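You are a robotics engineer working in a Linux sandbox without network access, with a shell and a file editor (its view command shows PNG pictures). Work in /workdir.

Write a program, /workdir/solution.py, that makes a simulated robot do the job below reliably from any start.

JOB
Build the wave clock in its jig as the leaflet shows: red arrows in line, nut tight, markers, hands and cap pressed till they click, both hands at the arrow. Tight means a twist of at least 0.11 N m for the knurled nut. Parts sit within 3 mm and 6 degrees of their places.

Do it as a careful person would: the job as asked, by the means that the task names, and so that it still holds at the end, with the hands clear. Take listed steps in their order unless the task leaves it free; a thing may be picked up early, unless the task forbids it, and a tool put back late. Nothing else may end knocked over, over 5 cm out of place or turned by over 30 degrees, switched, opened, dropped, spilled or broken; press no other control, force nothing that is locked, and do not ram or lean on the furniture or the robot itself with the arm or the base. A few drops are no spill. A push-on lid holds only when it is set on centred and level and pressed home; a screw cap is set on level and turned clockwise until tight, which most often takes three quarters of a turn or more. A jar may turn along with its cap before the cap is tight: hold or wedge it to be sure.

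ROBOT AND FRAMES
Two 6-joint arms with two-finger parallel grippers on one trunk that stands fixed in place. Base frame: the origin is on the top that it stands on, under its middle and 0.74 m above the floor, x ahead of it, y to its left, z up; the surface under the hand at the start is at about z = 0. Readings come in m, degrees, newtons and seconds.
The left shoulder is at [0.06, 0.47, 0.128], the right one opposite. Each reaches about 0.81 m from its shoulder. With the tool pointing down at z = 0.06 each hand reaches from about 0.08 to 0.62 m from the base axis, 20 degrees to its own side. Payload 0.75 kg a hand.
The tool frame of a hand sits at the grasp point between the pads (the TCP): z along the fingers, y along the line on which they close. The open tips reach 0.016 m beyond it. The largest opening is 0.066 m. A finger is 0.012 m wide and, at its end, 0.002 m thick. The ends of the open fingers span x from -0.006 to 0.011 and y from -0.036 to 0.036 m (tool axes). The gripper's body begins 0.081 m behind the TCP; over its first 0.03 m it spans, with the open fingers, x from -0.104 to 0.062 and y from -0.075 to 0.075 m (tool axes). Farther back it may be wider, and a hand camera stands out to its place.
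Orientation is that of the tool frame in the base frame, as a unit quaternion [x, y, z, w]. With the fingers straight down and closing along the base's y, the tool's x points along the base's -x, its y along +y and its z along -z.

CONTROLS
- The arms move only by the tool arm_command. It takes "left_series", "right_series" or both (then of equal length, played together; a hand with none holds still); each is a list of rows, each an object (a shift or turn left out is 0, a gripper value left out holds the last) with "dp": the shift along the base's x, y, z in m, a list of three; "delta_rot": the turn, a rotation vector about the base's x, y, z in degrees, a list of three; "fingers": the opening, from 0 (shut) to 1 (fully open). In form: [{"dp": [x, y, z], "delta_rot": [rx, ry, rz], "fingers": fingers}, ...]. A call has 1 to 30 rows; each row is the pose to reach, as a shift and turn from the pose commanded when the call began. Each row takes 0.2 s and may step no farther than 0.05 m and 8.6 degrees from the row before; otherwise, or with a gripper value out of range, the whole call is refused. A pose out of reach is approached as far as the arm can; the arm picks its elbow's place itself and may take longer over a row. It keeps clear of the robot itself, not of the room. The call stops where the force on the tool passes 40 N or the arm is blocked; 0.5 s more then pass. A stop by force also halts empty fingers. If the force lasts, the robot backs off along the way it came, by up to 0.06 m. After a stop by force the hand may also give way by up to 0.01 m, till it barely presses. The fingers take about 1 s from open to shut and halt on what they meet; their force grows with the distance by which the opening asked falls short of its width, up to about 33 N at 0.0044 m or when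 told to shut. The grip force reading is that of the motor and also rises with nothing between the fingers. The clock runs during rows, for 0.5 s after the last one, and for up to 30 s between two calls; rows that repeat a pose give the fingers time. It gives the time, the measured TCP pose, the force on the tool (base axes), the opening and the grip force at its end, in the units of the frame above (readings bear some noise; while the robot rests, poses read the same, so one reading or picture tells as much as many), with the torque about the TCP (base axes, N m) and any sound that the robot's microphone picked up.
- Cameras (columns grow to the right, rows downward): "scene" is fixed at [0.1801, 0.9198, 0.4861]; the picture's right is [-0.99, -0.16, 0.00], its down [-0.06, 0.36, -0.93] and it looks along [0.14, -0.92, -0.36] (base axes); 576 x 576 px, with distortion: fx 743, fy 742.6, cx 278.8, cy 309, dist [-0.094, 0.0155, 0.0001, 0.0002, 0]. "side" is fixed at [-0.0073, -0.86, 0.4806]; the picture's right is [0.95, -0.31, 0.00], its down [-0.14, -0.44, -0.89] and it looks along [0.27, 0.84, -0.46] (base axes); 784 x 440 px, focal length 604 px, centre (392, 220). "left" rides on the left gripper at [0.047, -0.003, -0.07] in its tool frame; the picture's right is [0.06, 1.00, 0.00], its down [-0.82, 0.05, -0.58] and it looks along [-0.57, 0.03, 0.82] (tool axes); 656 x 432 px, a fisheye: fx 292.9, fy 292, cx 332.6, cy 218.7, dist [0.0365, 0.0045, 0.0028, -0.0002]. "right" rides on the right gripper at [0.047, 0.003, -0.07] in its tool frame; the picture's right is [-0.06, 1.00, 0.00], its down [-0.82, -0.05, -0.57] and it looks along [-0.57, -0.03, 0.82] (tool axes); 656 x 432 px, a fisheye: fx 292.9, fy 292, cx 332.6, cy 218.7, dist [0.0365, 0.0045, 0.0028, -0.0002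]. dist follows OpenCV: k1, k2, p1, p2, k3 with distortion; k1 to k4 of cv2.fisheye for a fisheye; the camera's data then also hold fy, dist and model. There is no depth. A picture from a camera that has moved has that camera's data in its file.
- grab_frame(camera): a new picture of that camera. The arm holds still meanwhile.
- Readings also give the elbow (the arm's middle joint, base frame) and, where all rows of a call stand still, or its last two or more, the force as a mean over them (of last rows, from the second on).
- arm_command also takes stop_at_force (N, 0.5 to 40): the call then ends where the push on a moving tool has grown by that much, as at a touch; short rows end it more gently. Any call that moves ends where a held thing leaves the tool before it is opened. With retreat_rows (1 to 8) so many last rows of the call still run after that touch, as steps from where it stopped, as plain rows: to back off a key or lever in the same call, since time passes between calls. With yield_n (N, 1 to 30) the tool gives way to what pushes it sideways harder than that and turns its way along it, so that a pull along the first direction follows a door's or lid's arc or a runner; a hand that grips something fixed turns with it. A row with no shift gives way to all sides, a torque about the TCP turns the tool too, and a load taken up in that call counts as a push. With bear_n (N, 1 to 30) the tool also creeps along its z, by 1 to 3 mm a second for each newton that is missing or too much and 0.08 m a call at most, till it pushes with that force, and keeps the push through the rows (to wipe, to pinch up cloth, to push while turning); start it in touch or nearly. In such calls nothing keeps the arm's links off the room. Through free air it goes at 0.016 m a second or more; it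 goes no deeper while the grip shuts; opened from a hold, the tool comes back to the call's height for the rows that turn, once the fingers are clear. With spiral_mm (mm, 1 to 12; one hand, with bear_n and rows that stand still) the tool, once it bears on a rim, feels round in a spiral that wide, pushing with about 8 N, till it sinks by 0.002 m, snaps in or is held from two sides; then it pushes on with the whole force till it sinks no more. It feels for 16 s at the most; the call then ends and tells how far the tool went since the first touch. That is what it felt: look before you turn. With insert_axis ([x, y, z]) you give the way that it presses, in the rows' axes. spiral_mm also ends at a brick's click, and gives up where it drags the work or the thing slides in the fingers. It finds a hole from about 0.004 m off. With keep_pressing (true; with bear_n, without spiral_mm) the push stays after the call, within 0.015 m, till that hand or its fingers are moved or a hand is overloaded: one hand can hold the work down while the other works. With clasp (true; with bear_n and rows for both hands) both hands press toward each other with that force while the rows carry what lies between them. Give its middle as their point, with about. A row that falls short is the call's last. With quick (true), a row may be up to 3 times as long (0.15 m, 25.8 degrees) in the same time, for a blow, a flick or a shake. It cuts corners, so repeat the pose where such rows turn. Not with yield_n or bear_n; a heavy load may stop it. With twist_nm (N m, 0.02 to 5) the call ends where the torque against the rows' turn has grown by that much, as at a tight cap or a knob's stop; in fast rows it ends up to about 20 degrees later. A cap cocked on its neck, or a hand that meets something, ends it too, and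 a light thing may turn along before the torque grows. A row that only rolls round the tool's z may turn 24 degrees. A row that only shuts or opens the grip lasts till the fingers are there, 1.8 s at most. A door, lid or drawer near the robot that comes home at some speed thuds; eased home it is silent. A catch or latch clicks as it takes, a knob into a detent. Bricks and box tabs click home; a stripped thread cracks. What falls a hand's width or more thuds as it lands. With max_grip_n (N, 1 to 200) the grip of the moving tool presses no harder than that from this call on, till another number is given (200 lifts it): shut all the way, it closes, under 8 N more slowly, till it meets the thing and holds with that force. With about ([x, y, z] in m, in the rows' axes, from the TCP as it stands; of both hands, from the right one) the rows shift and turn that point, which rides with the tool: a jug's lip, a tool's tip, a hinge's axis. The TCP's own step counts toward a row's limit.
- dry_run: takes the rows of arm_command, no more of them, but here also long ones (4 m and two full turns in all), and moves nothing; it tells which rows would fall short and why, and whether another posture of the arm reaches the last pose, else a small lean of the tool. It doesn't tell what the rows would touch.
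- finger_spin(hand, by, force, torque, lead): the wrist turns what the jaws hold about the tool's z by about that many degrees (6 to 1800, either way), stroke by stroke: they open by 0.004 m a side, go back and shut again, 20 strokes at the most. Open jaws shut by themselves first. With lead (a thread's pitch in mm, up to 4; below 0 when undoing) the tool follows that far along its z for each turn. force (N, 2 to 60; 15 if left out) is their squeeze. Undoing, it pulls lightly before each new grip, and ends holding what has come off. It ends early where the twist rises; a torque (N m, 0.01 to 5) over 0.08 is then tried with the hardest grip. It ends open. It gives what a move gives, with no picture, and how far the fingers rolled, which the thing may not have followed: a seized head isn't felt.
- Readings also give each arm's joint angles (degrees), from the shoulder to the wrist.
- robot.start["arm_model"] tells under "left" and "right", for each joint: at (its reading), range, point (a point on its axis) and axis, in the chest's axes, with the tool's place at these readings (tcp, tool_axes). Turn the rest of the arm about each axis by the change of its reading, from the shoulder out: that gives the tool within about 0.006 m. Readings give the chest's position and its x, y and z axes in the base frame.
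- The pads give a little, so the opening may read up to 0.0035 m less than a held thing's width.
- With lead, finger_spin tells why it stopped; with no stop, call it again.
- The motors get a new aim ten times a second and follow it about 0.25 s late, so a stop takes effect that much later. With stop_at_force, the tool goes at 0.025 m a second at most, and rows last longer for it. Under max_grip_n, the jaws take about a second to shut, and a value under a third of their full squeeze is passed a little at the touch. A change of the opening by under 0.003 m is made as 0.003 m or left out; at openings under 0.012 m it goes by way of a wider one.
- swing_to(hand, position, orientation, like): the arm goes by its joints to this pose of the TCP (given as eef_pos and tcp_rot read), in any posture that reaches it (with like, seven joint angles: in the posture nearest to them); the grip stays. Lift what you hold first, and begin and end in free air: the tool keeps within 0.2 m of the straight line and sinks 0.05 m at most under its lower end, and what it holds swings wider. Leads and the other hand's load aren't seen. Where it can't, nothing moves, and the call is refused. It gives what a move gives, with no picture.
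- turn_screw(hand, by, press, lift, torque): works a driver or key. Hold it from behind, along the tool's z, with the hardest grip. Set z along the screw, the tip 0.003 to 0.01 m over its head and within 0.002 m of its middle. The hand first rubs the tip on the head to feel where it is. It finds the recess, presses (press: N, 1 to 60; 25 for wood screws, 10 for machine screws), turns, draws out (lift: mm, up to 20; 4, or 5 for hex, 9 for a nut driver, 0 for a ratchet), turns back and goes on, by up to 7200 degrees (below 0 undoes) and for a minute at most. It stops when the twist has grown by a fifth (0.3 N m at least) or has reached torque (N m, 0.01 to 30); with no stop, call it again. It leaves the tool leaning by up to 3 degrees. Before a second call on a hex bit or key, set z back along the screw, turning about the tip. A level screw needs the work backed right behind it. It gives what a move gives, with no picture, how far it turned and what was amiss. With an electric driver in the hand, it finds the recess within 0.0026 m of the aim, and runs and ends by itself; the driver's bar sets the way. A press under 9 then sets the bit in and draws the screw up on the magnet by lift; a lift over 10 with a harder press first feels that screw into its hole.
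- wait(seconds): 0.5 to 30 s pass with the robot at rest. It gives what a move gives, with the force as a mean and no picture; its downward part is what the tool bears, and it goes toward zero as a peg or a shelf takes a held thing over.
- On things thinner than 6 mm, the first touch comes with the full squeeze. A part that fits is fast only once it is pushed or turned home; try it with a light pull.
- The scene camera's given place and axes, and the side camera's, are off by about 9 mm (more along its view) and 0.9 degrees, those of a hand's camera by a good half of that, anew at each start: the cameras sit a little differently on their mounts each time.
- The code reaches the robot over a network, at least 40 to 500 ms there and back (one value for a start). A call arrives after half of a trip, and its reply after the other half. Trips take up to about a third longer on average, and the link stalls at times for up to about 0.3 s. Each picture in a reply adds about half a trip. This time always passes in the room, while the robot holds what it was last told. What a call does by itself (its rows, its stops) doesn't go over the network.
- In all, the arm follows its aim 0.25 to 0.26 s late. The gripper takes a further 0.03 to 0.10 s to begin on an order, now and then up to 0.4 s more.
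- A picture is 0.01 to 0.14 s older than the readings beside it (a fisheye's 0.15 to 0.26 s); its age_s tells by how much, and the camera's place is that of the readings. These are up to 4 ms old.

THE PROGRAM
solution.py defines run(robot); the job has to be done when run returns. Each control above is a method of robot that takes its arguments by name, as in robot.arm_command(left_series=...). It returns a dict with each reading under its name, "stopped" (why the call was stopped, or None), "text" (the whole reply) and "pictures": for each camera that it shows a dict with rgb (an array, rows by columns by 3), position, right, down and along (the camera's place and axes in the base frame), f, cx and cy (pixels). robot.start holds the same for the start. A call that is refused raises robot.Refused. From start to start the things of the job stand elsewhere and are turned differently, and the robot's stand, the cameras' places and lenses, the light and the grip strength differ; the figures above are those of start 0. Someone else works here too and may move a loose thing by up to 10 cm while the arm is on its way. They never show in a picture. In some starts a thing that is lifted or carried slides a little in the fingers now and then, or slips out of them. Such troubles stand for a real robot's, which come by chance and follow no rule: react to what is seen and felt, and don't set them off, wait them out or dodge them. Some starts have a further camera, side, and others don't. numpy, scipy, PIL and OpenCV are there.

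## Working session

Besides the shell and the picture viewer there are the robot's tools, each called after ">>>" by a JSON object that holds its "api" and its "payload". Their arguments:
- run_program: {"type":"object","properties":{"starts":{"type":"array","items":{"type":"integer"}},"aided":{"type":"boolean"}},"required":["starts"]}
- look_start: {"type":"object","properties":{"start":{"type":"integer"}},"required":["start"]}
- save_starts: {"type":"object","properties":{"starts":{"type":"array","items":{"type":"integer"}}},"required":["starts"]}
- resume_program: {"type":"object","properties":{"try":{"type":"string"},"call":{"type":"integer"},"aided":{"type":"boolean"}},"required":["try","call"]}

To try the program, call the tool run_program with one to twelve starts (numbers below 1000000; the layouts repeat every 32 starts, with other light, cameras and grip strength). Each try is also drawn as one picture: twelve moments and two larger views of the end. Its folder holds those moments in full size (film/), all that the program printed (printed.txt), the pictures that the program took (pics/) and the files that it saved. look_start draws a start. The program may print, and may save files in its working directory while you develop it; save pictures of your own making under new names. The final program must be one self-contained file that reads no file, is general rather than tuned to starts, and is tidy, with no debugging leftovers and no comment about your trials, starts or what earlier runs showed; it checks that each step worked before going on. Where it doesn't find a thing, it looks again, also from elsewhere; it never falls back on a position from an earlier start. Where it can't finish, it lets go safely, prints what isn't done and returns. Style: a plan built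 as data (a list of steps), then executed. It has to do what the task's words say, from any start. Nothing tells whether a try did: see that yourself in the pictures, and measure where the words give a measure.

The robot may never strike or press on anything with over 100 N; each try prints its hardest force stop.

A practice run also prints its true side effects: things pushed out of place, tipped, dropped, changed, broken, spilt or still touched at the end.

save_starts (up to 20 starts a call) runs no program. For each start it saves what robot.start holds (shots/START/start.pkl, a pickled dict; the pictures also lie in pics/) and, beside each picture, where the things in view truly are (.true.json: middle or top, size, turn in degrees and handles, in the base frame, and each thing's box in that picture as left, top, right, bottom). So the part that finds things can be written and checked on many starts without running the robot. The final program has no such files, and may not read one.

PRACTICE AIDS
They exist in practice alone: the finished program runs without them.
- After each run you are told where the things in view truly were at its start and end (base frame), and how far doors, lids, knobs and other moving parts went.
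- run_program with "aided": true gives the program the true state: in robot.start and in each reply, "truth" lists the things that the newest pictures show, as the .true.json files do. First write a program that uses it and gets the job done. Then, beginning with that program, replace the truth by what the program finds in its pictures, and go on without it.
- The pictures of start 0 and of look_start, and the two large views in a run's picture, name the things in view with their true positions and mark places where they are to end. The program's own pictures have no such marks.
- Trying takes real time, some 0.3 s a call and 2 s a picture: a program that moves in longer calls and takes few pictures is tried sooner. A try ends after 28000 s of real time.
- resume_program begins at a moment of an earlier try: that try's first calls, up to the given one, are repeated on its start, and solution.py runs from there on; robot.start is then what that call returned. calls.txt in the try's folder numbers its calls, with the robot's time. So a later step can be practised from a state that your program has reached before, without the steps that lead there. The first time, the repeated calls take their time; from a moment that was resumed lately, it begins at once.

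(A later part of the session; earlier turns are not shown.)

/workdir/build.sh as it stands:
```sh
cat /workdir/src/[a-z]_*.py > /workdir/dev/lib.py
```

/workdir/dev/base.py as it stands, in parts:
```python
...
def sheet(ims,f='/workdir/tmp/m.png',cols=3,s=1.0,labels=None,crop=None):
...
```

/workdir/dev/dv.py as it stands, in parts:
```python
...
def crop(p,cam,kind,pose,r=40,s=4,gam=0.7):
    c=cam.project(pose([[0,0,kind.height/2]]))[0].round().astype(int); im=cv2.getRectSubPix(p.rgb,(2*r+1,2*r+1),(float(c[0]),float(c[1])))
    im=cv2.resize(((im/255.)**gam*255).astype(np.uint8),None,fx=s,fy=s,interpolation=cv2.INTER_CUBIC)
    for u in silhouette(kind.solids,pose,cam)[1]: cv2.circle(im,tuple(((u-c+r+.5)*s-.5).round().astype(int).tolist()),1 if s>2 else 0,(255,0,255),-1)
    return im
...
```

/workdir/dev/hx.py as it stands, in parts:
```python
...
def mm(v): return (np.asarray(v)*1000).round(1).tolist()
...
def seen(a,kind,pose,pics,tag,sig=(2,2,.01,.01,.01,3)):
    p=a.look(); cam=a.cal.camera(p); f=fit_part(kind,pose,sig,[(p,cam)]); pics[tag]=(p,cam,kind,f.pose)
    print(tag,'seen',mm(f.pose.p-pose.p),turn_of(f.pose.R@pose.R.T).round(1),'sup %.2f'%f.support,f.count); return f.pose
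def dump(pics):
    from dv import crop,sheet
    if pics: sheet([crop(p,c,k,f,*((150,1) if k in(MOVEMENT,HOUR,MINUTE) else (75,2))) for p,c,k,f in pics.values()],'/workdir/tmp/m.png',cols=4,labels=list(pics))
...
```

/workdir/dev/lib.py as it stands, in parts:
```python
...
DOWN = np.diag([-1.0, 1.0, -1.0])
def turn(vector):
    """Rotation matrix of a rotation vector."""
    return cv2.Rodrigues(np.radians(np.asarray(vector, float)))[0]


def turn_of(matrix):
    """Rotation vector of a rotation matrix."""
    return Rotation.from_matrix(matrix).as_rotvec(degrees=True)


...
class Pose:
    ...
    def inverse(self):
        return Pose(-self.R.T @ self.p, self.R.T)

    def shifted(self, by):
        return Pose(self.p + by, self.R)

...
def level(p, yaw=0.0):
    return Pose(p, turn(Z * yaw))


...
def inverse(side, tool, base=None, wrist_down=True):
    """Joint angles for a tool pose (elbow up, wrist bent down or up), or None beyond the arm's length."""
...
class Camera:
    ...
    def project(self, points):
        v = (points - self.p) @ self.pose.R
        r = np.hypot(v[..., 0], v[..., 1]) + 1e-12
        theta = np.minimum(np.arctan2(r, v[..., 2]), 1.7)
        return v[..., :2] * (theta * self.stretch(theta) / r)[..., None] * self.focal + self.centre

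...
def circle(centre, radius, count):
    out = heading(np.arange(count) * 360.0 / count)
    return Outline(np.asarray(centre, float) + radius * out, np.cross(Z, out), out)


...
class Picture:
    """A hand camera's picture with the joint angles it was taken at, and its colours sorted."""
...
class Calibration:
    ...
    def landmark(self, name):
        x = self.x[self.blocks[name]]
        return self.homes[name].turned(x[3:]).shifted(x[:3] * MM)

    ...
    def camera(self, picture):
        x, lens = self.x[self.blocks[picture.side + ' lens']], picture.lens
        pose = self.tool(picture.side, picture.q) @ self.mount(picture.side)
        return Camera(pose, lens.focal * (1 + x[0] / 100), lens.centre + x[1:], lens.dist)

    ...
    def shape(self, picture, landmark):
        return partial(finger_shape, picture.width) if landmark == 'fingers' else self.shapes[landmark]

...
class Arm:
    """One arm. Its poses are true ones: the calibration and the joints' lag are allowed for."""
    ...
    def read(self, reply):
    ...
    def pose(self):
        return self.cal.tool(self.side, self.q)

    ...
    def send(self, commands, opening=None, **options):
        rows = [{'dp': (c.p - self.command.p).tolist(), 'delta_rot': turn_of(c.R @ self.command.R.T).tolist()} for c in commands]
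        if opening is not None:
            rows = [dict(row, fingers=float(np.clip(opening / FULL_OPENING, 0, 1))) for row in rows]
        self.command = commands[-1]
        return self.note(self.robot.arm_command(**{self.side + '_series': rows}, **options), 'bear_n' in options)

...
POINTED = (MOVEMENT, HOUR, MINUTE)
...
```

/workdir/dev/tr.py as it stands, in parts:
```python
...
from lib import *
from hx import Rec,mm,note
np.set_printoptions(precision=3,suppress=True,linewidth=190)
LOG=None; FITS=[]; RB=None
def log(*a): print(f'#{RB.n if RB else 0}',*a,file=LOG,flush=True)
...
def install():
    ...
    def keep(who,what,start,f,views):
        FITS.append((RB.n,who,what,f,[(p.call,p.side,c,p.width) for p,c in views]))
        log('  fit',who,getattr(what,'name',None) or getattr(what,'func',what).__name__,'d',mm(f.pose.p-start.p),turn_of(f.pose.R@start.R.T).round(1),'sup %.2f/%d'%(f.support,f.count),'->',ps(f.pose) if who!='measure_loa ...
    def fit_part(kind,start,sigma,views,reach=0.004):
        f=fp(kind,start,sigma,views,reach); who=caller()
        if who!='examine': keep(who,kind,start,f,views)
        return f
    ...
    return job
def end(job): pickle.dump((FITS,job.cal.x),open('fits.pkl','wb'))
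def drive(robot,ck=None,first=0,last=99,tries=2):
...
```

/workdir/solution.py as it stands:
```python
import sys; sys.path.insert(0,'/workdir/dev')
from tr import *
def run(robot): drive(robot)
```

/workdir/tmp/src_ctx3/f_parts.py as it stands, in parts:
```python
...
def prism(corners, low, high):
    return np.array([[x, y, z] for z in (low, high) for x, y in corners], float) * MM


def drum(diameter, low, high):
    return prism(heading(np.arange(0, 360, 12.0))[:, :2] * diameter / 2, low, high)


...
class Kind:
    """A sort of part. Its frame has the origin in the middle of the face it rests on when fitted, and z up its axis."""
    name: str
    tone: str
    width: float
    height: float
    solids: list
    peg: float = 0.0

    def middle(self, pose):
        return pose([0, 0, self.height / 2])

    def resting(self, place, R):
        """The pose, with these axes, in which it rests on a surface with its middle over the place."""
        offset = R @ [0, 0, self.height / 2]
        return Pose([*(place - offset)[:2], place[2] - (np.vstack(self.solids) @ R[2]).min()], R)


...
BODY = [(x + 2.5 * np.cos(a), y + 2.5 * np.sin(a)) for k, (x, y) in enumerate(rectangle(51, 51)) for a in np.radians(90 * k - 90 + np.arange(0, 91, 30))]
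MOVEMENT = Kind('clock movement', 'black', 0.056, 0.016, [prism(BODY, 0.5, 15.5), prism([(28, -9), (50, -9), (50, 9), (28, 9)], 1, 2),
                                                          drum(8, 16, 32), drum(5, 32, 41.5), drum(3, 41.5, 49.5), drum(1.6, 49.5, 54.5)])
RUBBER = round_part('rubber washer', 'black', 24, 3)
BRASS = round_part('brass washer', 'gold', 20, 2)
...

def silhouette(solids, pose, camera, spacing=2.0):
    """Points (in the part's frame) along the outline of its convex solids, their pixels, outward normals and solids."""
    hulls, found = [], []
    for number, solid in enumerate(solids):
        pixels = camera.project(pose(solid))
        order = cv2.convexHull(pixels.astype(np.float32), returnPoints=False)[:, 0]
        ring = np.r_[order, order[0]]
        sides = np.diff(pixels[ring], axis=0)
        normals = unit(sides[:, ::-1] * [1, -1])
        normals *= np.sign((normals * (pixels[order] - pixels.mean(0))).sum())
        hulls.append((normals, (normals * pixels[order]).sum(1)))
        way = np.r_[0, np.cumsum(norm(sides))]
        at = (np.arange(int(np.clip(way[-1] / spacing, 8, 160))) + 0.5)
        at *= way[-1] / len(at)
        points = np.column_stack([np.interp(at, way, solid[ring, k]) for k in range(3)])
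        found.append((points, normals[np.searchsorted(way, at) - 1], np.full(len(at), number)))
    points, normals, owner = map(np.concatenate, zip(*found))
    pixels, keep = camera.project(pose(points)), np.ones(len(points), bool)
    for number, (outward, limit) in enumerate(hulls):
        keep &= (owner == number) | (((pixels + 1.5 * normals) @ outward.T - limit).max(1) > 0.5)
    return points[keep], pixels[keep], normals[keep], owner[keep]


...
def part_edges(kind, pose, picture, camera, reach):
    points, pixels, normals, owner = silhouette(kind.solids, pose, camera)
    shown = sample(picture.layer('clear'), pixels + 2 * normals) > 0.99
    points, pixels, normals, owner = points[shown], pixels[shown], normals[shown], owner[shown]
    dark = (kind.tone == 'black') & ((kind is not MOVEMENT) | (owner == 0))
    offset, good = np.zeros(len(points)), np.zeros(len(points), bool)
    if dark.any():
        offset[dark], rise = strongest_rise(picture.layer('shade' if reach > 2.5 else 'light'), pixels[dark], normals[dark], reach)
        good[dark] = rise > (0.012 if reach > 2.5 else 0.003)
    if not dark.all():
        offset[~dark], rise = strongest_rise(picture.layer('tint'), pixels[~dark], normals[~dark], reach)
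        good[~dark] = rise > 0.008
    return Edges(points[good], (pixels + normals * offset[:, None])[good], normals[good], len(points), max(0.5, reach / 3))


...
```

>>> {"api": "run_program", "payload": {"starts": [7,28,6,4]}}

```text
start 7: the program ran to its end; ended at 395 s after 156 calls; force stops 0; side effects: none; picture: runs/020_start7/film.png
truly, at the start (base frame, m): clock movement middle [0.312, -0.411, 0.027], turned 35.0 degrees; poured clock dial middle [0.262, 0.298, 0.043], turned -95.0 degrees; rubber washer middle [0.407, -0.141, 0.018], turned -88.0 degrees; brass washer middle [0.408, -0.201, 0.017], turned -88.0 degrees; knurled nut middle [0.41, -0.261, 0.019], turned -88.0 degrees; large hour marker middle [0.095, -0.017, 0.008], turned -29.0 degrees; large hour marker middle [0.252, -0.17, 0.014], turned -90.0 degrees; large hour marker middle [0.21, -0.12, 0.008], turned -91.0 degrees; large hour marker middle [0.136, -0.248, 0.008], turned -51.0 degrees; small hour marker middle [0.292, -0.13, 0.014], turned -90.0 degrees; small hour marker middle [0.292, -0.17, 0.014], turned -90.0 degrees; small hour marker middle [0.292, -0.21, 0.014], turned -90.0 degrees; small hour marker middle [0.277, -0.317, 0.008], turned -36.0 degrees; small hour marker middle [0.394, -0.067, 0.008], turned 31.0 degrees; small hour marker middle [0.332, -0.17, 0.014], turned -90.0 degrees; small hour marker middle [0.332, -0.21, 0.014], turned -90.0 degrees
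truly, at the end (base frame, m): clock movement middle [0.36, 0.05, 0.057], turned -90.0 degrees; poured clock dial middle [0.262, 0.298, 0.043], turned -95.0 degrees; rubber washer middle [0.407, -0.141, 0.018], turned -88.0 degrees; brass washer middle [0.408, -0.201, 0.017], turned -88.0 degrees; knurled nut middle [0.41, -0.261, 0.019], turned -88.0 degrees; large hour marker middle [0.095, -0.017, 0.008], turned -29.0 degrees; large hour marker middle [0.252, -0.17, 0.014], turned -90.0 degrees; large hour marker middle [0.21, -0.12, 0.008], turned -91.0 degrees; large hour marker middle [0.136, -0.248, 0.008], turned -51.0 degrees; small hour marker middle [0.292, -0.13, 0.014], turned -90.0 degrees; small hour marker middle [0.292, -0.17, 0.014], turned -90.0 degrees; small hour marker middle [0.292, -0.21, 0.014], turned -90.0 degrees; small hour marker middle [0.277, -0.317, 0.008], turned -36.0 degrees; small hour marker middle [0.394, -0.067, 0.008], turned 31.0 degrees; small hour marker middle [0.332, -0.17, 0.014], turned -90.0 degrees; small hour marker middle [0.332, -0.21, 0.014], turned -90.0 degrees
#131 step 2 setback: the movement does not lie flat in the pocket
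#156 step 2 setback: the movement does not lie flat in the pocket
gave up at 2 movement in the pocket

start 28: the program ran to its end; ended at 363 s after 158 calls; force stops 0; side effects: none; picture: runs/020_start28/film.png
truly, at the start (base frame, m): clock movement middle [0.306, -0.412, 0.027], turned 58.0 degrees; poured clock dial middle [0.154, 0.251, 0.043], turned -122.0 degrees; rubber washer middle [0.411, -0.143, 0.018], turned -82.0 degrees; brass washer middle [0.419, -0.203, 0.017], turned -82.0 degrees; knurled nut middle [0.427, -0.262, 0.019], turned -82.0 degrees; large hour marker middle [0.149, -0.064, 0.008], turned -65.0 degrees; large hour marker middle [0.032, -0.079, 0.008], turned 33.0 degrees; large hour marker middle [0.141, -0.225, 0.008], turned -110.0 degrees; large hour marker middle [0.159, -0.281, 0.014], turned -101.0 degrees; small hour marker middle [0.333, 0.03, 0.014], turned 70.0 degrees; small hour marker middle [0.123, -0.021, 0.008], turned -53.0 degrees; small hour marker middle [0.206, -0.25, 0.014], turned -101.0 degrees; small hour marker middle [0.199, -0.289, 0.014], turned -101.0 degrees; small hour marker middle [0.303, -0.114, 0.008], turned 105.0 degrees; small hour marker middle [0.297, -0.213, 0.006], turned 77.0 degrees; small hour marker middle [0.245, -0.257, 0.014], turned -101.0 degrees
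truly, at the end (base frame, m): clock movement middle [0.26, 0.051, 0.057], turned -90.0 degrees; poured clock dial middle [0.154, 0.251, 0.043], turned -122.0 degrees; rubber washer middle [0.411, -0.143, 0.018], turned -82.0 degrees; brass washer middle [0.419, -0.203, 0.017], turned -82.0 degrees; knurled nut middle [0.427, -0.262, 0.019], turned -82.0 degrees; large hour marker middle [0.149, -0.064, 0.008], turned -65.0 degrees; large hour marker middle [0.032, -0.079, 0.008], turned 33.0 degrees; large hour marker middle [0.141, -0.225, 0.008], turned -110.0 degrees; large hour marker middle [0.159, -0.281, 0.014], turned -101.0 degrees; small hour marker middle [0.333, 0.03, 0.014], turned 70.0 degrees; small hour marker middle [0.123, -0.021, 0.008], turned -53.0 degrees; small hour marker middle [0.206, -0.25, 0.014], turned -101.0 degrees; small hour marker middle [0.199, -0.289, 0.014], turned -101.0 degrees; small hour marker middle [0.303, -0.114, 0.008], turned 105.0 degrees; small hour marker middle [0.297, -0.213, 0.006], turned 77.0 degrees; small hour marker middle [0.245, -0.257, 0.014], turned -101.0 degrees
#133 step 2 setback: the movement does not lie flat in the pocket
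#158 step 2 setback: the movement does not lie flat in the pocket
gave up at 2 movement in the pocket

start 6: the program ran to its end; ended at 391 s after 152 calls; force stops 0; side effects: none; picture: runs/020_start6/film.png
truly, at the start (base frame, m): clock movement middle [0.287, -0.346, 0.027], turned -15.0 degrees; poured clock dial middle [0.279, 0.329, 0.043], turned -115.0 degrees; rubber washer middle [0.41, -0.145, 0.018], turned -90.0 degrees; brass washer middle [0.41, -0.205, 0.017], turned -90.0 degrees; knurled nut middle [0.41, -0.265, 0.019], turned -90.0 degrees; large hour marker middle [0.163, -0.083, 0.008], turned 75.0 degrees; large hour marker middle [0.252, -0.17, 0.014], turned -90.0 degrees; large hour marker middle [0.102, -0.148, 0.008], turned -138.0 degrees; large hour marker middle [0.166, -0.303, 0.008], turned -93.0 degrees; small hour marker middle [0.384, -0.087, 0.008], turned -11.0 degrees; small hour marker middle [0.292, -0.17, 0.014], turned -90.0 degrees; small hour marker middle [0.292, -0.21, 0.014], turned -90.0 degrees; small hour marker middle [0.292, -0.25, 0.014], turned -90.0 degrees; small hour marker middle [0.37, -0.133, 0.006], turned 96.0 degrees; small hour marker middle [0.332, -0.17, 0.014], turned -90.0 degrees; small hour marker middle [0.332, -0.21, 0.014], turned -90.0 degrees
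truly, at the end (base frame, m): clock movement middle [0.361, 0.05, 0.057], turned -90.0 degrees; poured clock dial middle [0.279, 0.329, 0.043], turned -115.0 degrees; rubber washer middle [0.41, -0.145, 0.018], turned -90.0 degrees; brass washer middle [0.41, -0.205, 0.017], turned -90.0 degrees; knurled nut middle [0.41, -0.265, 0.019], turned -90.0 degrees; large hour marker middle [0.163, -0.083, 0.008], turned 75.0 degrees; large hour marker middle [0.252, -0.17, 0.014], turned -90.0 degrees; large hour marker middle [0.102, -0.148, 0.008], turned -138.0 degrees; large hour marker middle [0.166, -0.303, 0.008], turned -93.0 degrees; small hour marker middle [0.384, -0.087, 0.008], turned -11.0 degrees; small hour marker middle [0.292, -0.17, 0.014], turned -90.0 degrees; small hour marker middle [0.292, -0.21, 0.014], turned -90.0 degrees; small hour marker middle [0.292, -0.25, 0.014], turned -90.0 degrees; small hour marker middle [0.37, -0.133, 0.006], turned 96.0 degrees; small hour marker middle [0.332, -0.17, 0.014], turned -90.0 degrees; small hour marker middle [0.332, -0.21, 0.014], turned -90.0 degrees
#125 step 2 setback: the movement does not lie flat in the pocket
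#152 step 2 setback: the movement does not lie flat in the pocket
gave up at 2 movement in the pocket

start 4: the program ran to its end; ended at 385 s after 158 calls; force stops 0; side effects: none; picture: runs/020_start4/film.png
truly, at the start (base frame, m): clock movement middle [0.288, -0.407, 0.027], turned -147.0 degrees; poured clock dial middle [0.288, 0.282, 0.043], turned -117.0 degrees; rubber washer middle [0.473, -0.167, 0.018], turned -62.0 degrees; brass washer middle [0.501, -0.22, 0.017], turned -62.0 degrees; knurled nut middle [0.529, -0.273, 0.019], turned -62.0 degrees; large hour marker middle [0.244, -0.066, 0.008], turned -68.0 degrees; large hour marker middle [0.312, -0.174, 0.014], turned -87.0 degrees; large hour marker middle [0.287, -0.216, 0.008], turned -51.0 degrees; large hour marker middle [0.251, -0.135, 0.008], turned 177.0 degrees; small hour marker middle [0.223, 0.006, 0.008], turned 115.0 degrees; small hour marker middle [0.338, -0.097, 0.006], turned -176.0 degrees; small hour marker middle [0.354, -0.212, 0.014], turned -87.0 degrees; small hour marker middle [0.356, -0.252, 0.014], turned -87.0 degrees; small hour marker middle [0.39, -0.13, 0.014], turned -87.0 degrees; small hour marker middle [0.392, -0.17, 0.014], turned -87.0 degrees; small hour marker middle [0.394, -0.21, 0.014], turned -87.0 degrees
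truly, at the end (base frame, m): clock movement middle [0.361, 0.051, 0.057], turned -90.0 degrees; poured clock dial middle [0.288, 0.282, 0.043], turned -117.0 degrees; rubber washer middle [0.473, -0.167, 0.018], turned -62.0 degrees; brass washer middle [0.501, -0.22, 0.017], turned -62.0 degrees; knurled nut middle [0.529, -0.273, 0.019], turned -62.0 degrees; large hour marker middle [0.244, -0.066, 0.008], turned -68.0 degrees; large hour marker middle [0.312, -0.174, 0.014], turned -87.0 degrees; large hour marker middle [0.287, -0.216, 0.008], turned -51.0 degrees; large hour marker middle [0.251, -0.135, 0.008], turned 177.0 degrees; small hour marker middle [0.223, 0.006, 0.008], turned 115.0 degrees; small hour marker middle [0.338, -0.097, 0.006], turned -176.0 degrees; small hour marker middle [0.354, -0.212, 0.014], turned -87.0 degrees; small hour marker middle [0.356, -0.252, 0.014], turned -87.0 degrees; small hour marker middle [0.39, -0.13, 0.014], turned -87.0 degrees; small hour marker middle [0.392, -0.17, 0.014], turned -87.0 degrees; small hour marker middle [0.394, -0.21, 0.014], turned -87.0 degrees
#127 step 2 setback: the movement does not lie flat in the pocket
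#158 step 2 setback: the movement does not lie flat in the pocket
gave up at 2 movement in the pocket
```

```bash
cd /workdir/runs; awk '/STEP 2/{c++} c==1' 020_start28/log.txt | cut -c1-190; grep -h "fit fit_movement" 020_start{7,6,4}/log.txt | cut -c1-150 | awk 'NR%6==1'; cat > ../dev/sf.py <<'E'
# show fits: python sf.py run call[:who] ...
from dv import *
import sys,glob
def load(run):
    d=glob.glob(f'/workdir/runs/{run}*')[0]; return d,pickle.load(open(d+'/fits.pkl','rb'))[0]
class P: pass
def pic(d,call,side):
    p=P(); f=glob.glob(f'{d}/pics/{call:03d}_{side}.png'); p.rgb=cv2.imread(f[0])[:,:,::-1].copy(); return p
if __name__=='__main__':
  ims=[];lab=[]
  for spec in sys.argv[1:]:
    run,call,*who=spec.split(':'); d,F=load(run)
    S=[f for f in F if f[0]==int(call) and (not who or who[0] in f[1] or who[0] in getattr(f[2],'name',''))]
    n,w,what,f,V=max(S,key=lambda f:f[3].count or f[3].support) if len(who)<2 else S[int(who[1])]
    for c,side,cam,width in V:
        p=pic(d,c,side)
        if isinstance(what,Kind): im=crop(p,cam,what,f.pose,*((149,1) if what in POINTED else (49,3)))
        else:
            im=p.rgb
            for o,_ in what(f.pose.inverse()(cam.p)):
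                for u in cam.project(f.pose(o.points)): cv2.circle(im,tuple(u.round().astype(int).tolist()),1,(255,0,255),-1)
            im=cv2.resize(im,(455,299),interpolation=cv2.INTER_AREA)
        ims.append(im); lab.append(f'{run} #{c} {w[:8]} {f.support:.2f}')
  sheet(ims,cols=4 if max(i.shape[1] for i in ims)<310 else 3,labels=lab)
E
cd ../dev; python sf.py 020_start28:133 020_start7:131
```

```text
#102 STEP 2 movement in the pocket
#106   examine clock movement 0.83 [322.0, -417.5, -0.5] yaw148.4 tilt0.2 d [0.1, -0.0, 0.0]
#106   plan_move clock movement [322.0, -417.5, -0.5] yaw148.4 tilt0.2 right lean 0/0 depth 4.5 to jig [255.3, 50.3, 33.5] yaw0.3 tilt0.0 q [ 11.   0. 134.  -0.  49.  46.] [  69.   47.   50.
#108   fit take clock movement d [-0.3, 0.6, -0.0] [ 0.   0.  -0.3] sup 0.77/180 -> [321.7, -416.8, -0.5] yaw148.0 tilt0.2
#112   take w 0.0551 cpu0.1
#117   fit measure_load clock movement d [1.1, -0.2, -2.7] [0.2 1.  0.4] sup 0.51/124 -> [1.1, -0.2, -2.7]
#117   fit measure_load clock movement d [1.1, -0.2, 0.8] [0.2 1.  0.4] sup 0.50/122 -> [1.1, -0.2, -2.7]
#117   fit measure_load clock movement d [1.1, -0.1, 4.3] [0.1 1.  0.4] sup 0.51/124 -> [1.1, -0.2, -2.7]
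#117   fit refit jig_shape d [0.2, -0.5, 0.1] [-0.  -0.   0.6] sup 0.57/48 -> [255.5, 49.8, 0.1] yaw0.8 tilt0.0
#126   let_go [251.8, 49.1, 36.9] yaw0.8 tilt0.2 miss [-3.7, -0.6, 3.4]
#133   fit fit_movement clock movement d [-0.1, 0.5, 2.2] [ 0.8 -0.6 -0.5] sup 0.45/168 -> [255.4, 50.3, 32.1] yaw0.3 tilt1.0
#133   fit fit_movement clock movement d [-2.6, -1.7, -0.6] [-0.6 -0.2 -0.7] sup 0.58/223 -> [252.9, 48.1, 35.4] yaw0.2 tilt0.7
#133   fit fit_movement clock movement d [-2.6, -1.5, 2.2] [-5.1 -0.2 -0.7] sup 0.60/225 -> [252.9, 48.3, 35.1] yaw0.2 tilt0.2
#133   fit fit_movement clock movement d [-2.6, -1.8, 2.6] [-1.2 -4.2 -0.1] sup 0.55/208 -> [252.9, 48.0, 35.6] yaw0.6 tilt1.4
#133   fit fit_movement clock movement d [-2.6, -1.8, 2.5] [ 3.8 -0.1 -0.6] sup 0.56/216 -> [252.9, 48.0, 35.5] yaw0.2 tilt1.3
#133   fit fit_movement clock movement d [-2.6, -1.4, 2.1] [-1.   4.1 -1.2] sup 0.61/232 -> [252.9, 48.4, 35.0] yaw-0.3 tilt1.4
#133 SETBACK the movement does not lie flat in the pocket
#131   fit fit_movement clock movement d [-0.0, -0.9, 1.8] [-2.8  2.   0.1] sup 0.48/185 -> [353.3, 49.9, 31.8] yaw0.2 tilt3.5
#156   fit fit_movement clock movement d [-0.5, -2.0, -0.7] [ 1.  -0.3  0.8] sup 0.51/197 -> [352.9, 49.5, 29.3] yaw0.9 tilt1.1
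#125   fit fit_movement clock movement d [-0.6, -0.8, 2.2] [-2.8  3.1 -0.2] sup 0.51/199 -> [353.4, 49.3, 32.2] yaw-0.3 tilt4.2
#152   fit fit_movement clock movement d [-0.3, -0.5, 0.4] [ 2.9  0.7 -0.8] sup 0.40/153 -> [353.6, 49.6, 30.4] yaw-0.5 tilt3.0
#127   fit fit_movement clock movement d [-0.4, 0.1, 1.8] [-0.1  2.3  0.3] sup 0.48/181 -> [351.0, 52.0, 31.8] yaw0.1 tilt2.3
#158   fit fit_movement clock movement d [-0.8, -0.3, 1.6] [ 0.1  2.  -0.1] sup 0.44/167 -> [351.0, 51.5, 31.5] yaw-0.2 tilt2.0Traceback (most recent call last):
  File "/workdir/dev/sf.py", line 16, in <module>
    p=pic(d,c,side)
  File "/workdir/dev/sf.py", line 8, in pic
    p=P(); f=glob.glob(f'{d}/pics/{call:03d}_{side}.png'); p.rgb=cv2.imread(f[0])[:,:,::-1].copy(); return p
                                                                            ~^^^
IndexError: list index out of range
```

View /workdir/tmp/m.png

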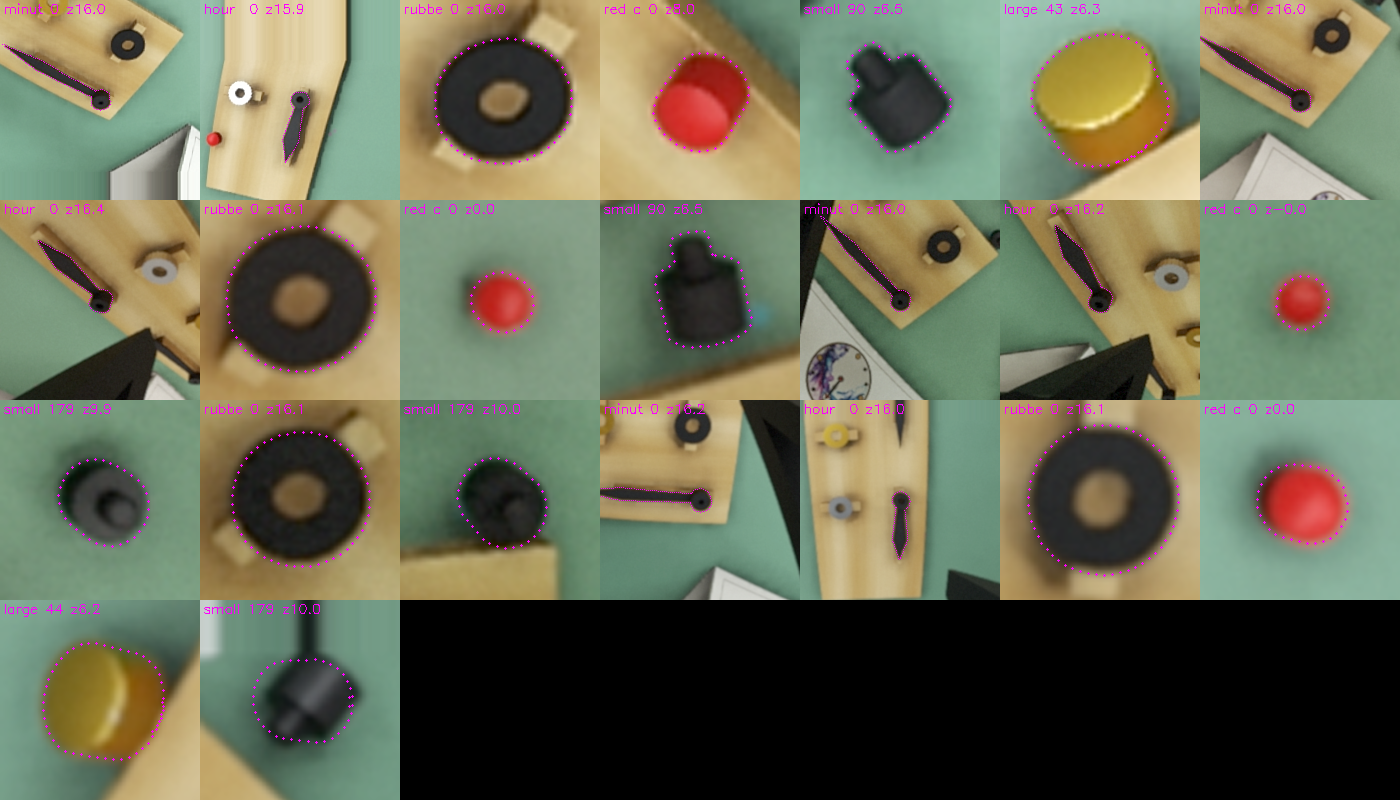

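```bash
cd /workdir/runs; ls 020_start28/pics | tail -8; grep -n grab 020_start28/calls.txt | tail -4; ls 020_start28/pics | grep -c png; grep -c grab 020_start28/calls.txt
```

```text
174_left.json
174_left.png
180_left.json
180_left.png
191_left.json
191_left.png
193_left.json
193_left.png
140:140 331.4 s grab_frame
146:146 341.2 s grab_frame
156:156 359.7 s grab_frame
158:158 363.4 s grab_frame
61
57
```

```bash
cd /workdir/dev; python - <<'E'
s=open('sf.py').read()
a=s.index("    p=P(); f="); b=s.index("if __name__")
s=s[:a]+'''    calls=[int(l.split()[0]) for l in open(d+'/calls.txt') if 'grab_frame' in l]; files=sorted((f for f in glob.glob(d+'/pics/*.png') if '/000_' not in f),key=lambda f:int(f.split('/')[-1].split('_')[0]))
    p=P(); p.rgb=cv2.imread(files[calls.index(call)-len(calls)])[:,:,::-1].copy(); return p
'''+s[b:]
open('sf.py','w').write(s)
E
python sf.py 020_start28:133 020_start7:131 020_start28:117:measure 020_start28:108 020_start4:127
```

```text
(no output)
```

View /workdir/tmp/m.png

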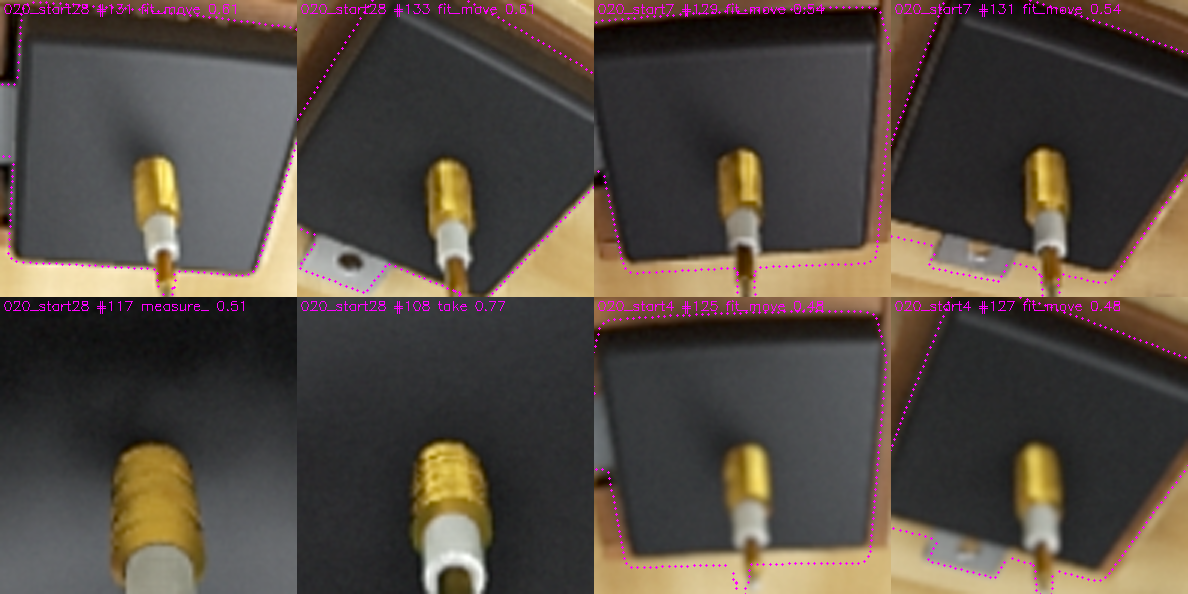

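```bash
cd /workdir; python - <<'E'
p='src/f_parts.py'; s=open(p).read()
s=s.replace('''    peg: float = 0.0

    def middle''','''    peg: float = 0.0
    in_front: int = 0

    def middle''')
s=s.replace('''rests on when fitted, and z up its axis."""''','''rests on when fitted, and z up its axis.

    Its shape is a list of convex solids, of which those from the number in_front on show against the earlier ones.
    """''')
a=s.index("MOVEMENT = Kind("); b=s.index("RUBBER =")
s=s[:a]+'''SHAFT = Kind('shaft', 'gold', 0.008, 0.0545, [drum(8, 16, 32), drum(5, 32, 41.5), drum(3, 41.5, 49.5), drum(1.6, 49.5, 54.5)])
MOVEMENT = Kind('clock movement', 'black', 0.056, 0.016, [prism(BODY, 0.5, 15.5), prism([(28, -9), (50, -9), (50, 9), (28, 9)], 1, 2), *SHAFT.solids], in_front=2)
'''+s[b:]
s=s.replace("def silhouette(solids, pose, camera, spacing=2.0):","def silhouette(kind, pose, camera, spacing=2.0):").replace("for number, solid in enumerate(solids):\n        pixels = camera.project(pose(solid))","for number, solid in enumerate(kind.solids):\n        pixels = camera.project(pose(solid))")
s=s.replace("keep &= (owner == number) | (((pixels","keep &= (owner == number) | ((owner >= kind.in_front) & (number < kind.in_front)) | (((pixels")
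s=s.replace("silhouette(kind.solids, pose, camera)","silhouette(kind, pose, camera)")
open(p,'w').write(s)
p='dev/dv.py'; s=open(p).read()
s=s.replace("silhouette(kind.solids,pose,cam)","silhouette(kind,pose,cam)")
s+='''
import copyreg
def kind_by(name): return next(v for v in vars(lib).values() if isinstance(v,Kind) and v.name==name)
copyreg.pickle(Kind,lambda k:(kind_by,(k.name,)))
'''
open(p,'w').write(s)
p='dev/tr.py'; s=open(p).read(); s=s.replace("from hx import Rec,mm,note\n","from hx import Rec,mm,note\nimport dv\n"); 
s=s.replace("[(p.call,p.side,c,p.width) for p,c in views]","[(p.call,p.side,c,p.width) for p,c in views]")
s=s.replace("pickle.dump((FITS,job.cal.x),","pickle.dump((FITS,job.cal),").replace("def end(job): ","def end(job): job.cal.pictures=[]; ")
open(p,'w').write(s)
p='dev/sf.py'; s=open(p).read()
s=s.replace("if __name__",'''def views(d,V,cal):
    out=[]
    for c,side,cam,width in V:
        p=Picture.__new__(Picture); p.rgb=pic(d,c,side).rgb; p.side,p.width,p.cal,p.layers,p.lens,p.call=side,width,cal,{},cam,c; out.append((p,cam))
    return out
if __name__''')
open(p,'w').write(s)
E
sh build.sh; cd dev; cat > t3.py <<'E'
from sf import *
from hx import mm
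ims=[]
for st in (28,7,6,4):
    d,F=load(f'020_start{st}'); cal=pickle.load(open(d+'/ck_1.pkl','rb'))[1].cal; seen=set()
    for n,w,what,f,V in F:
        if (n,w) in seen or w not in('fit_movement','measure_load','take'): continue
        seen.add((n,w)); v=views(d,V,cal)
        if w=='fit_movement':
            s=cal.landmark('jig')@level(Z*.03); r=[fit_part(SHAFT,s.shifted(Z*z),(2,2,3,3,3,.01),v) for z in (0,.005)]; g=max(r,key=lambda f:f.count); k=SHAFT
            print(st,n,w,[(mm(g.pose.p-s.p),round(g.pose.tilt,1),round(g.support,2)) for g in r])
        else:
            g=fit_part(MOVEMENT,f.pose,(1,.3,4,.3,1.5,.3) if w[0]=='m' else (2,2,2,.01,.01,2),v,.003); k=MOVEMENT
            print(st,n,w,mm(f.pose.p),'->',mm(g.pose.p),turn_of(g.pose.R).round(1),round(f.support,2),round(g.support,2))
        if len(ims)<4: ims.append(crop(*v[0],k,g.pose,140,1) if k is MOVEMENT else crop(*v[0],k,g.pose,70,2))
sheet(ims,cols=4)
E
python t3.py; grep -h let_go ../runs/020*/log.txt
```

```text
28 108 take [321.7, -416.8, -0.5] -> [321.8, -417.0, -1.1] [  0.2  -0.1 148.2] 0.77 0.72
28 117 measure_load [1.1, -0.2, -2.7] -> [1.0, -0.3, -2.5] [  -2.5    0.1 -179.2] 0.51 0.57
28 133 fit_movement [([-2.5, -1.8, 6.8], 0.6, np.float64(0.91)), ([-2.6, -1.8, 6.9], 0.6, np.float64(0.9))]
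28 140 take [253.4, 48.9, 35.1] -> [253.5, 48.8, 34.7] [-1.1 -0.8 -0.2] 0.63 0.55
28 146 measure_load [0.8, 0.1, -0.3] -> [0.7, 0.1, -0.2] [0.4 1.1 0.2] 0.73 0.56
28 158 fit_movement [([-0.5, 0.8, 0.4], 0.3, np.float64(0.83)), ([-0.7, 0.9, 2.2], 0.2, np.float64(0.69))]
7 104 take [323.5, -419.4, -0.5] -> [323.8, -419.4, -1.6] [  0.3  -0.4 125.8] 0.65 0.78
7 113 measure_load [0.8, 0.1, -0.5] -> [0.8, 0.1, -0.5] [-0.7 -1.2 90. ] 0.86 0.66
7 131 fit_movement [([0.1, 0.1, 1.0], 0.3, np.float64(0.89)), ([0.1, 0.0, 1.1], 0.3, np.float64(0.88))]
7 138 take [351.7, 49.7, 34.9] -> [352.0, 50.4, 32.4] [-1.6  1.5  0.6] 0.46 0.54
7 143 measure_load [2.7, 0.2, -5.5] -> [2.7, 0.3, -5.6] [ 1.  -1.6 -0.4] 0.74 0.62
7 156 fit_movement [([-0.5, 0.5, 1.1], 0.4, np.float64(0.88)), ([-0.5, 0.5, 1.2], 0.4, np.float64(0.85))]
6 106 take [288.0, -356.1, -0.9] -> [288.2, -356.3, -1.8] [ 0.2 -0.3 75.5] 0.7 0.7
6 111 measure_load [0.5, -0.1, -0.3] -> [0.6, -0.1, -0.4] [ 0.5  0.9 90. ] 0.64 0.61
6 125 fit_movement [([-0.3, -0.2, 0.7], 0.5, np.float64(0.86)), ([-0.3, -0.2, 0.7], 0.5, np.float64(0.88))]
6 132 take [353.8, 50.6, 32.2] -> [352.6, 50.2, 29.6] [-2.9  3.  -0.9] 0.55 0.46
6 139 measure_load [1.7, 0.4, -2.5] -> [1.7, 0.5, -2.6] [ 3.1  1.8 90.1] 0.58 0.45
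6 152 fit_movement [([-0.3, 0.3, 0.6], 0.3, np.float64(0.92)), ([-0.3, 0.3, 0.6], 0.3, np.float64(0.91))]
4 103 take [284.1, -396.0, -0.6] -> [284.5, -395.5, -1.6] [ -0.1   0.  -57.6] 0.59 0.6
4 114 measure_load [-0.0, 0.1, -0.5] -> [-0.2, 0.1, -0.3] [ -0.6   1.5 -90. ] 0.54 0.6
4 127 fit_movement [([-0.5, -1.0, 1.0], 0.3, np.float64(0.82)), ([-0.5, -1.0, 1.2], 0.3, np.float64(0.82))]
4 134 take [350.1, 52.4, 31.8] -> [350.4, 51.6, 29.3] [-0.2  2.4 -0.1] 0.48 0.61
4 141 measure_load [0.5, 0.1, -3.0] -> [0.5, 0.1, -3.1] [ 0.1 -3.7  0.2] 0.83 0.69
4 158 fit_movement [([-0.5, 0.8, 0.5], 0.4, np.float64(0.89)), ([-0.5, 1.0, 0.8], 0.6, np.float64(0.91))]
#126   let_go [251.8, 49.1, 36.9] yaw0.8 tilt0.2 miss [-3.7, -0.6, 3.4]
#151   let_go [256.1, 51.0, 32.1] yaw-0.2 tilt0.1 miss [0.6, 0.3, -1.4]
#120   let_go [350.7, 51.7, 32.6] yaw-0.3 tilt0.1 miss [-0.6, -0.2, -0.9]
#151   let_go [350.5, 53.0, 30.5] yaw-0.1 tilt0.6 miss [-1.2, 0.9, -3.0]
#117   let_go [353.7, 50.5, 34.3] yaw0.1 tilt0.0 miss [-0.3, 0.4, 0.8]
#145   let_go [353.5, 49.7, 31.7] yaw-0.2 tilt0.1 miss [-0.4, -0.5, -1.7]
#123   let_go [353.6, 51.4, 33.4] yaw0.7 tilt0.4 miss [0.3, 0.5, -0.1]
#149   let_go [353.3, 51.1, 31.5] yaw0.0 tilt0.2 miss [-0.2, -0.3, -2.0]
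```

View /workdir/tmp/m.png

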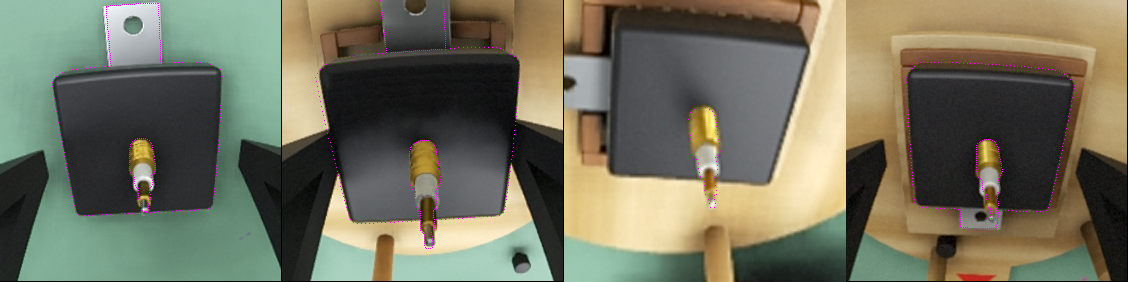

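```bash
cd /workdir/dev; cat > hist.py <<'E'
# python hist.py run first last side : true tool poses per call
from dv import *
import sys,re,glob,ast
from hx import mm
d=glob.glob(f'/workdir/runs/{sys.argv[1]}*')[0]; a,b,side=int(sys.argv[2]),int(sys.argv[3]),sys.argv[4]
cal=pickle.load(open(d+'/fits.pkl','rb'))[1]
if not isinstance(cal,Calibration): cal=pickle.load(open(d+'/ck_1.pkl','rb'))[1].cal
for blk in open(d+'/replies.txt').read().split('\n#'):
    head,*L=blk.lstrip('#').split('\n'); n=int(head.split()[0])
    if not a<=n<=b: continue
    r={}
    for l in L:
        k,_,v=l.partition(': ')
        try: r[k]=ast.literal_eval(v)
        except Exception: pass
    arm=Arm.__new__(Arm); arm.side,arm.cal=side,cal; arm.read(r); p=arm.pose
    print(head[:60].replace('arm_command ',''),r['clock'],'tip',mm(p([.0033,0,.0156])),turn_of(p.R@DOWN).round(1),'F',arm.force,'w',arm.width)
E
python hist.py 020_start28 110 127 right; python sf.py 020_start28:117:measure; python - <<'E'
import sys; sys.path.insert(0,'/workdir/dev')
from sf import *
d,F=load('020_start28'); cal=pickle.load(open(d+'/ck_1.pkl','rb'))[1].cal; from hx import mm
n,w,what,f,V=[f for f in F if f[0]==117][0]; v=views(d,V,cal); ims=[]
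for sig in ((1,.3,4,.3,1.5,.3),(3,3,5,3,3,3)):
    g=fit_part(MOVEMENT,f.pose,sig,v,.004); g=fit_part(MOVEMENT,g.pose,sig,v,.003); print(mm(g.pose.p),turn_of(g.pose.R@turn(Z*180)).round(1),g.support); ims.append(crop(*v[0],MOVEMENT,g.pose,140,2))
sheet(ims)
E
```

```text
110 {} [8] 257.6 tip [322.2, -416.7, 2.6] [  0.    0.2 -32. ] F [0.2 0.4 0.9] w 0.066
111 {'max_grip_n': 200} [6] 259.7 tip [322.1, -416.8, 2.6] [  0.    0.2 -32. ] F [ 0.7  0.9 -0.6] w 0.0551
112 {} [8] 261.9 tip [320.2, -417.5, 22.8] [  0.2   0.4 -31.9] F [-0.8  0.2 -3.8] w 0.0551
113 {} [30] 268.5 tip [320.6, -417.3, 23.8] [  0.1   0.4 -31.9] F [-1.4 -1.  -2.2] w 0.0551
114 {} [4] 269.9 tip [320.7, -417.3, 23.9] [  0.1   0.4 -31.9] F [-0.2 -0.4 -2.2] w 0.0551
115 {} [30] 276.5 tip [283.5, -170.9, 63.2] [ 0.1  0.4 81.7] F [-3.5 -4.9 -2. ] w 0.0551
116 {} [28] 282.7 tip [254.8, 49.1, 61.4] [   0.3   -0.3 -179.7] F [-3.3 -7.7 -2.2] w 0.0551
118 {} [4] 284.3 tip [258.9, 52.5, 46.6] [   4.2    6.  -179.6] F [ 3.   7.6 -1.1] w 0.0551
119 {} [4] 285.6 tip [258.7, 52.1, 49.6] [   4.3    6.1 -179.2] F [ 4.6 11.   1.2] w 0.0551
120 {} [4] 287.0 tip [258.7, 52.7, 49.4] [   4.3    6.4 -179.2] F [ 3.9 10.8 -0.6] w 0.0551
121 {} [4] 288.4 tip [258.6, 52.3, 49.8] [   4.3    6.3 -179.2] F [ 4.1 11.1 -0.5] w 0.0551
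122 {} [4] 289.7 tip [258.4, 51.7, 50.0] [   4.2    6.2 -179.3] F [ 5.2 10.4 -0.9] w 0.0551
123 {} [8] 292.0 tip [259.0, 51.1, 44.4] [   4.5    6.4 -179.5] F [2.  5.2 0.7] w 0.0551
124 {} [7] 294.0 tip [254.4, 49.6, 42.4] [   4.5    6.4 -179.5] F [ 3.   6.8 -2.8] w 0.0551
125 {} [9] 296.3 tip [252.7, 49.4, 42.6] [  -1.4    0.2 -179.6] F [0.3 0.6 7.8] w 0.0551
126 {} [4] 297.7 tip [252.7, 48.9, 42.7] [  -1.4   -0.  -179.6] F [-2.  -4.2 -3.1] w 0.0551
127 {} [2] 298.9 tip [253.0, 49.9, 42.8] [  -1.2    0.4 -179.6] F [ 5.3 12.3  1.3] w 0.0592
[1.0, -0.3, -2.4] [0.1 1.6 0.8] 0.5634218289085545
[1.0, -0.3, -2.4] [-0.5  1.4  0.8] 0.5425219941348973
```

View /workdir/tmp/m.png

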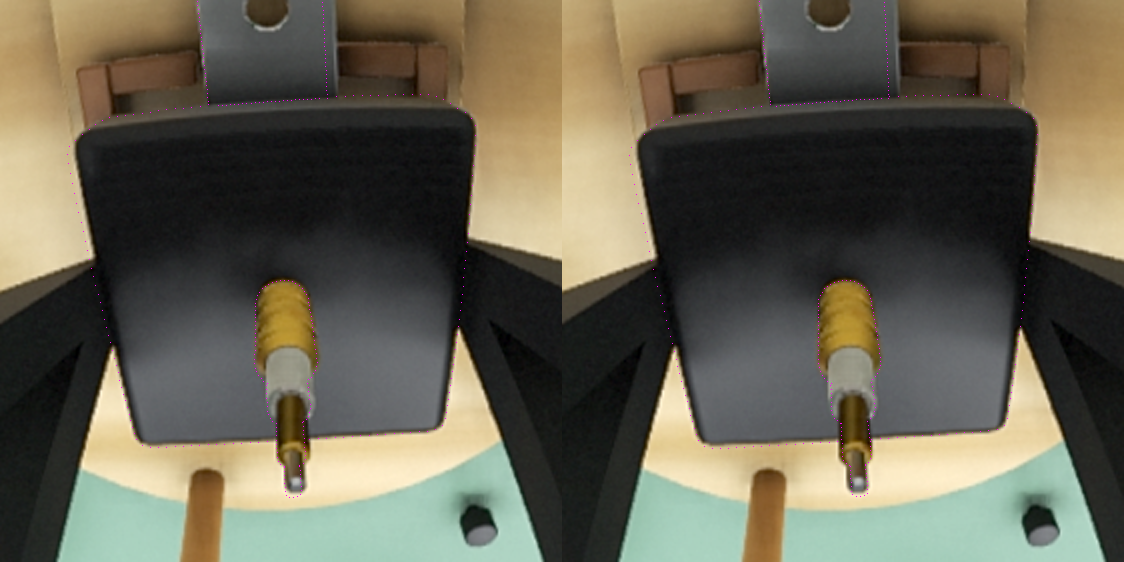

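```bash
cd /workdir/runs; grep -l spiral_mm */replies.txt; for f in $(grep -l spiral_mm */replies.txt); do grep -A24 spiral_mm $f | grep -v "^left_\|^chest\|right_\(joint\|elbow\|tcp\|ft\|grip_f\)\|joints allow" | cut -c1-330 | head -14; done; grep -h -B3 -A3 spiral 01[0-4]*/solution.py | cut -c1-260 | head -20
```

```text
009_start7/replies.txt
010_start7/replies.txt
#171 arm_command {'bear_n': 10, 'spiral_mm': 5} [5]
clock: 318.5
right_eef_pos: [0.2985, -0.1715, 0.0297]
right_contact_force: [-1.7, -1.8, 1.9]
right_mean force: [1.54, -1.56, 10.3]
right_grip_width: 0.0
the right tool went since the first touch: [0.002, 0.0025, -0.0092]
stopped in row 5 (right hand): it sank and bears again, or is held from two sides; the commanded pose is now the measured one
#129 arm_command {'bear_n': 10, 'spiral_mm': 5} [5]
clock: 265.0
right_eef_pos: [0.2929, -0.1773, 0.0303]
right_contact_force: [-1.8, -1.5, 0.1]
right_mean force: [0.69, 1.01, 9.89]
right_grip_width: 0.0115
the right tool went since the first touch: [-0.0044, -0.006, -0.0058]
stopped in row 5 (right hand): it sank and bears again, or is held from two sides; the commanded pose is now the measured one
        h=g.shifted(np.array(off)+Z*0.008); R.go(h); R.settle(h,0.0004); st(R,'over',g)
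        R.go(h.shifted(-Z*0.011),step=0.003,free=False); st(R,'pushed',g); R.go(g.shifted(Z*0.012),step=0.006)
    h=g.shifted([0.002,0.002,0.005]); R.settle(h.shifted(Z*0.002)); t=R.reply['clock']
    R.send([R.command]*5,bear_n=10,spiral_mm=5); st(R,'spiral',g); print(R.reply['clock']-t)
    R.fingers(0.026,4); st(R,'open',g); R.go(g.shifted(Z*0.05)); st(R,'back',g.shifted(Z*0.05))
    for p in cal.pictures: p.forget()
    pickle.dump((cal,pics),open('pics.pkl','wb'))
```

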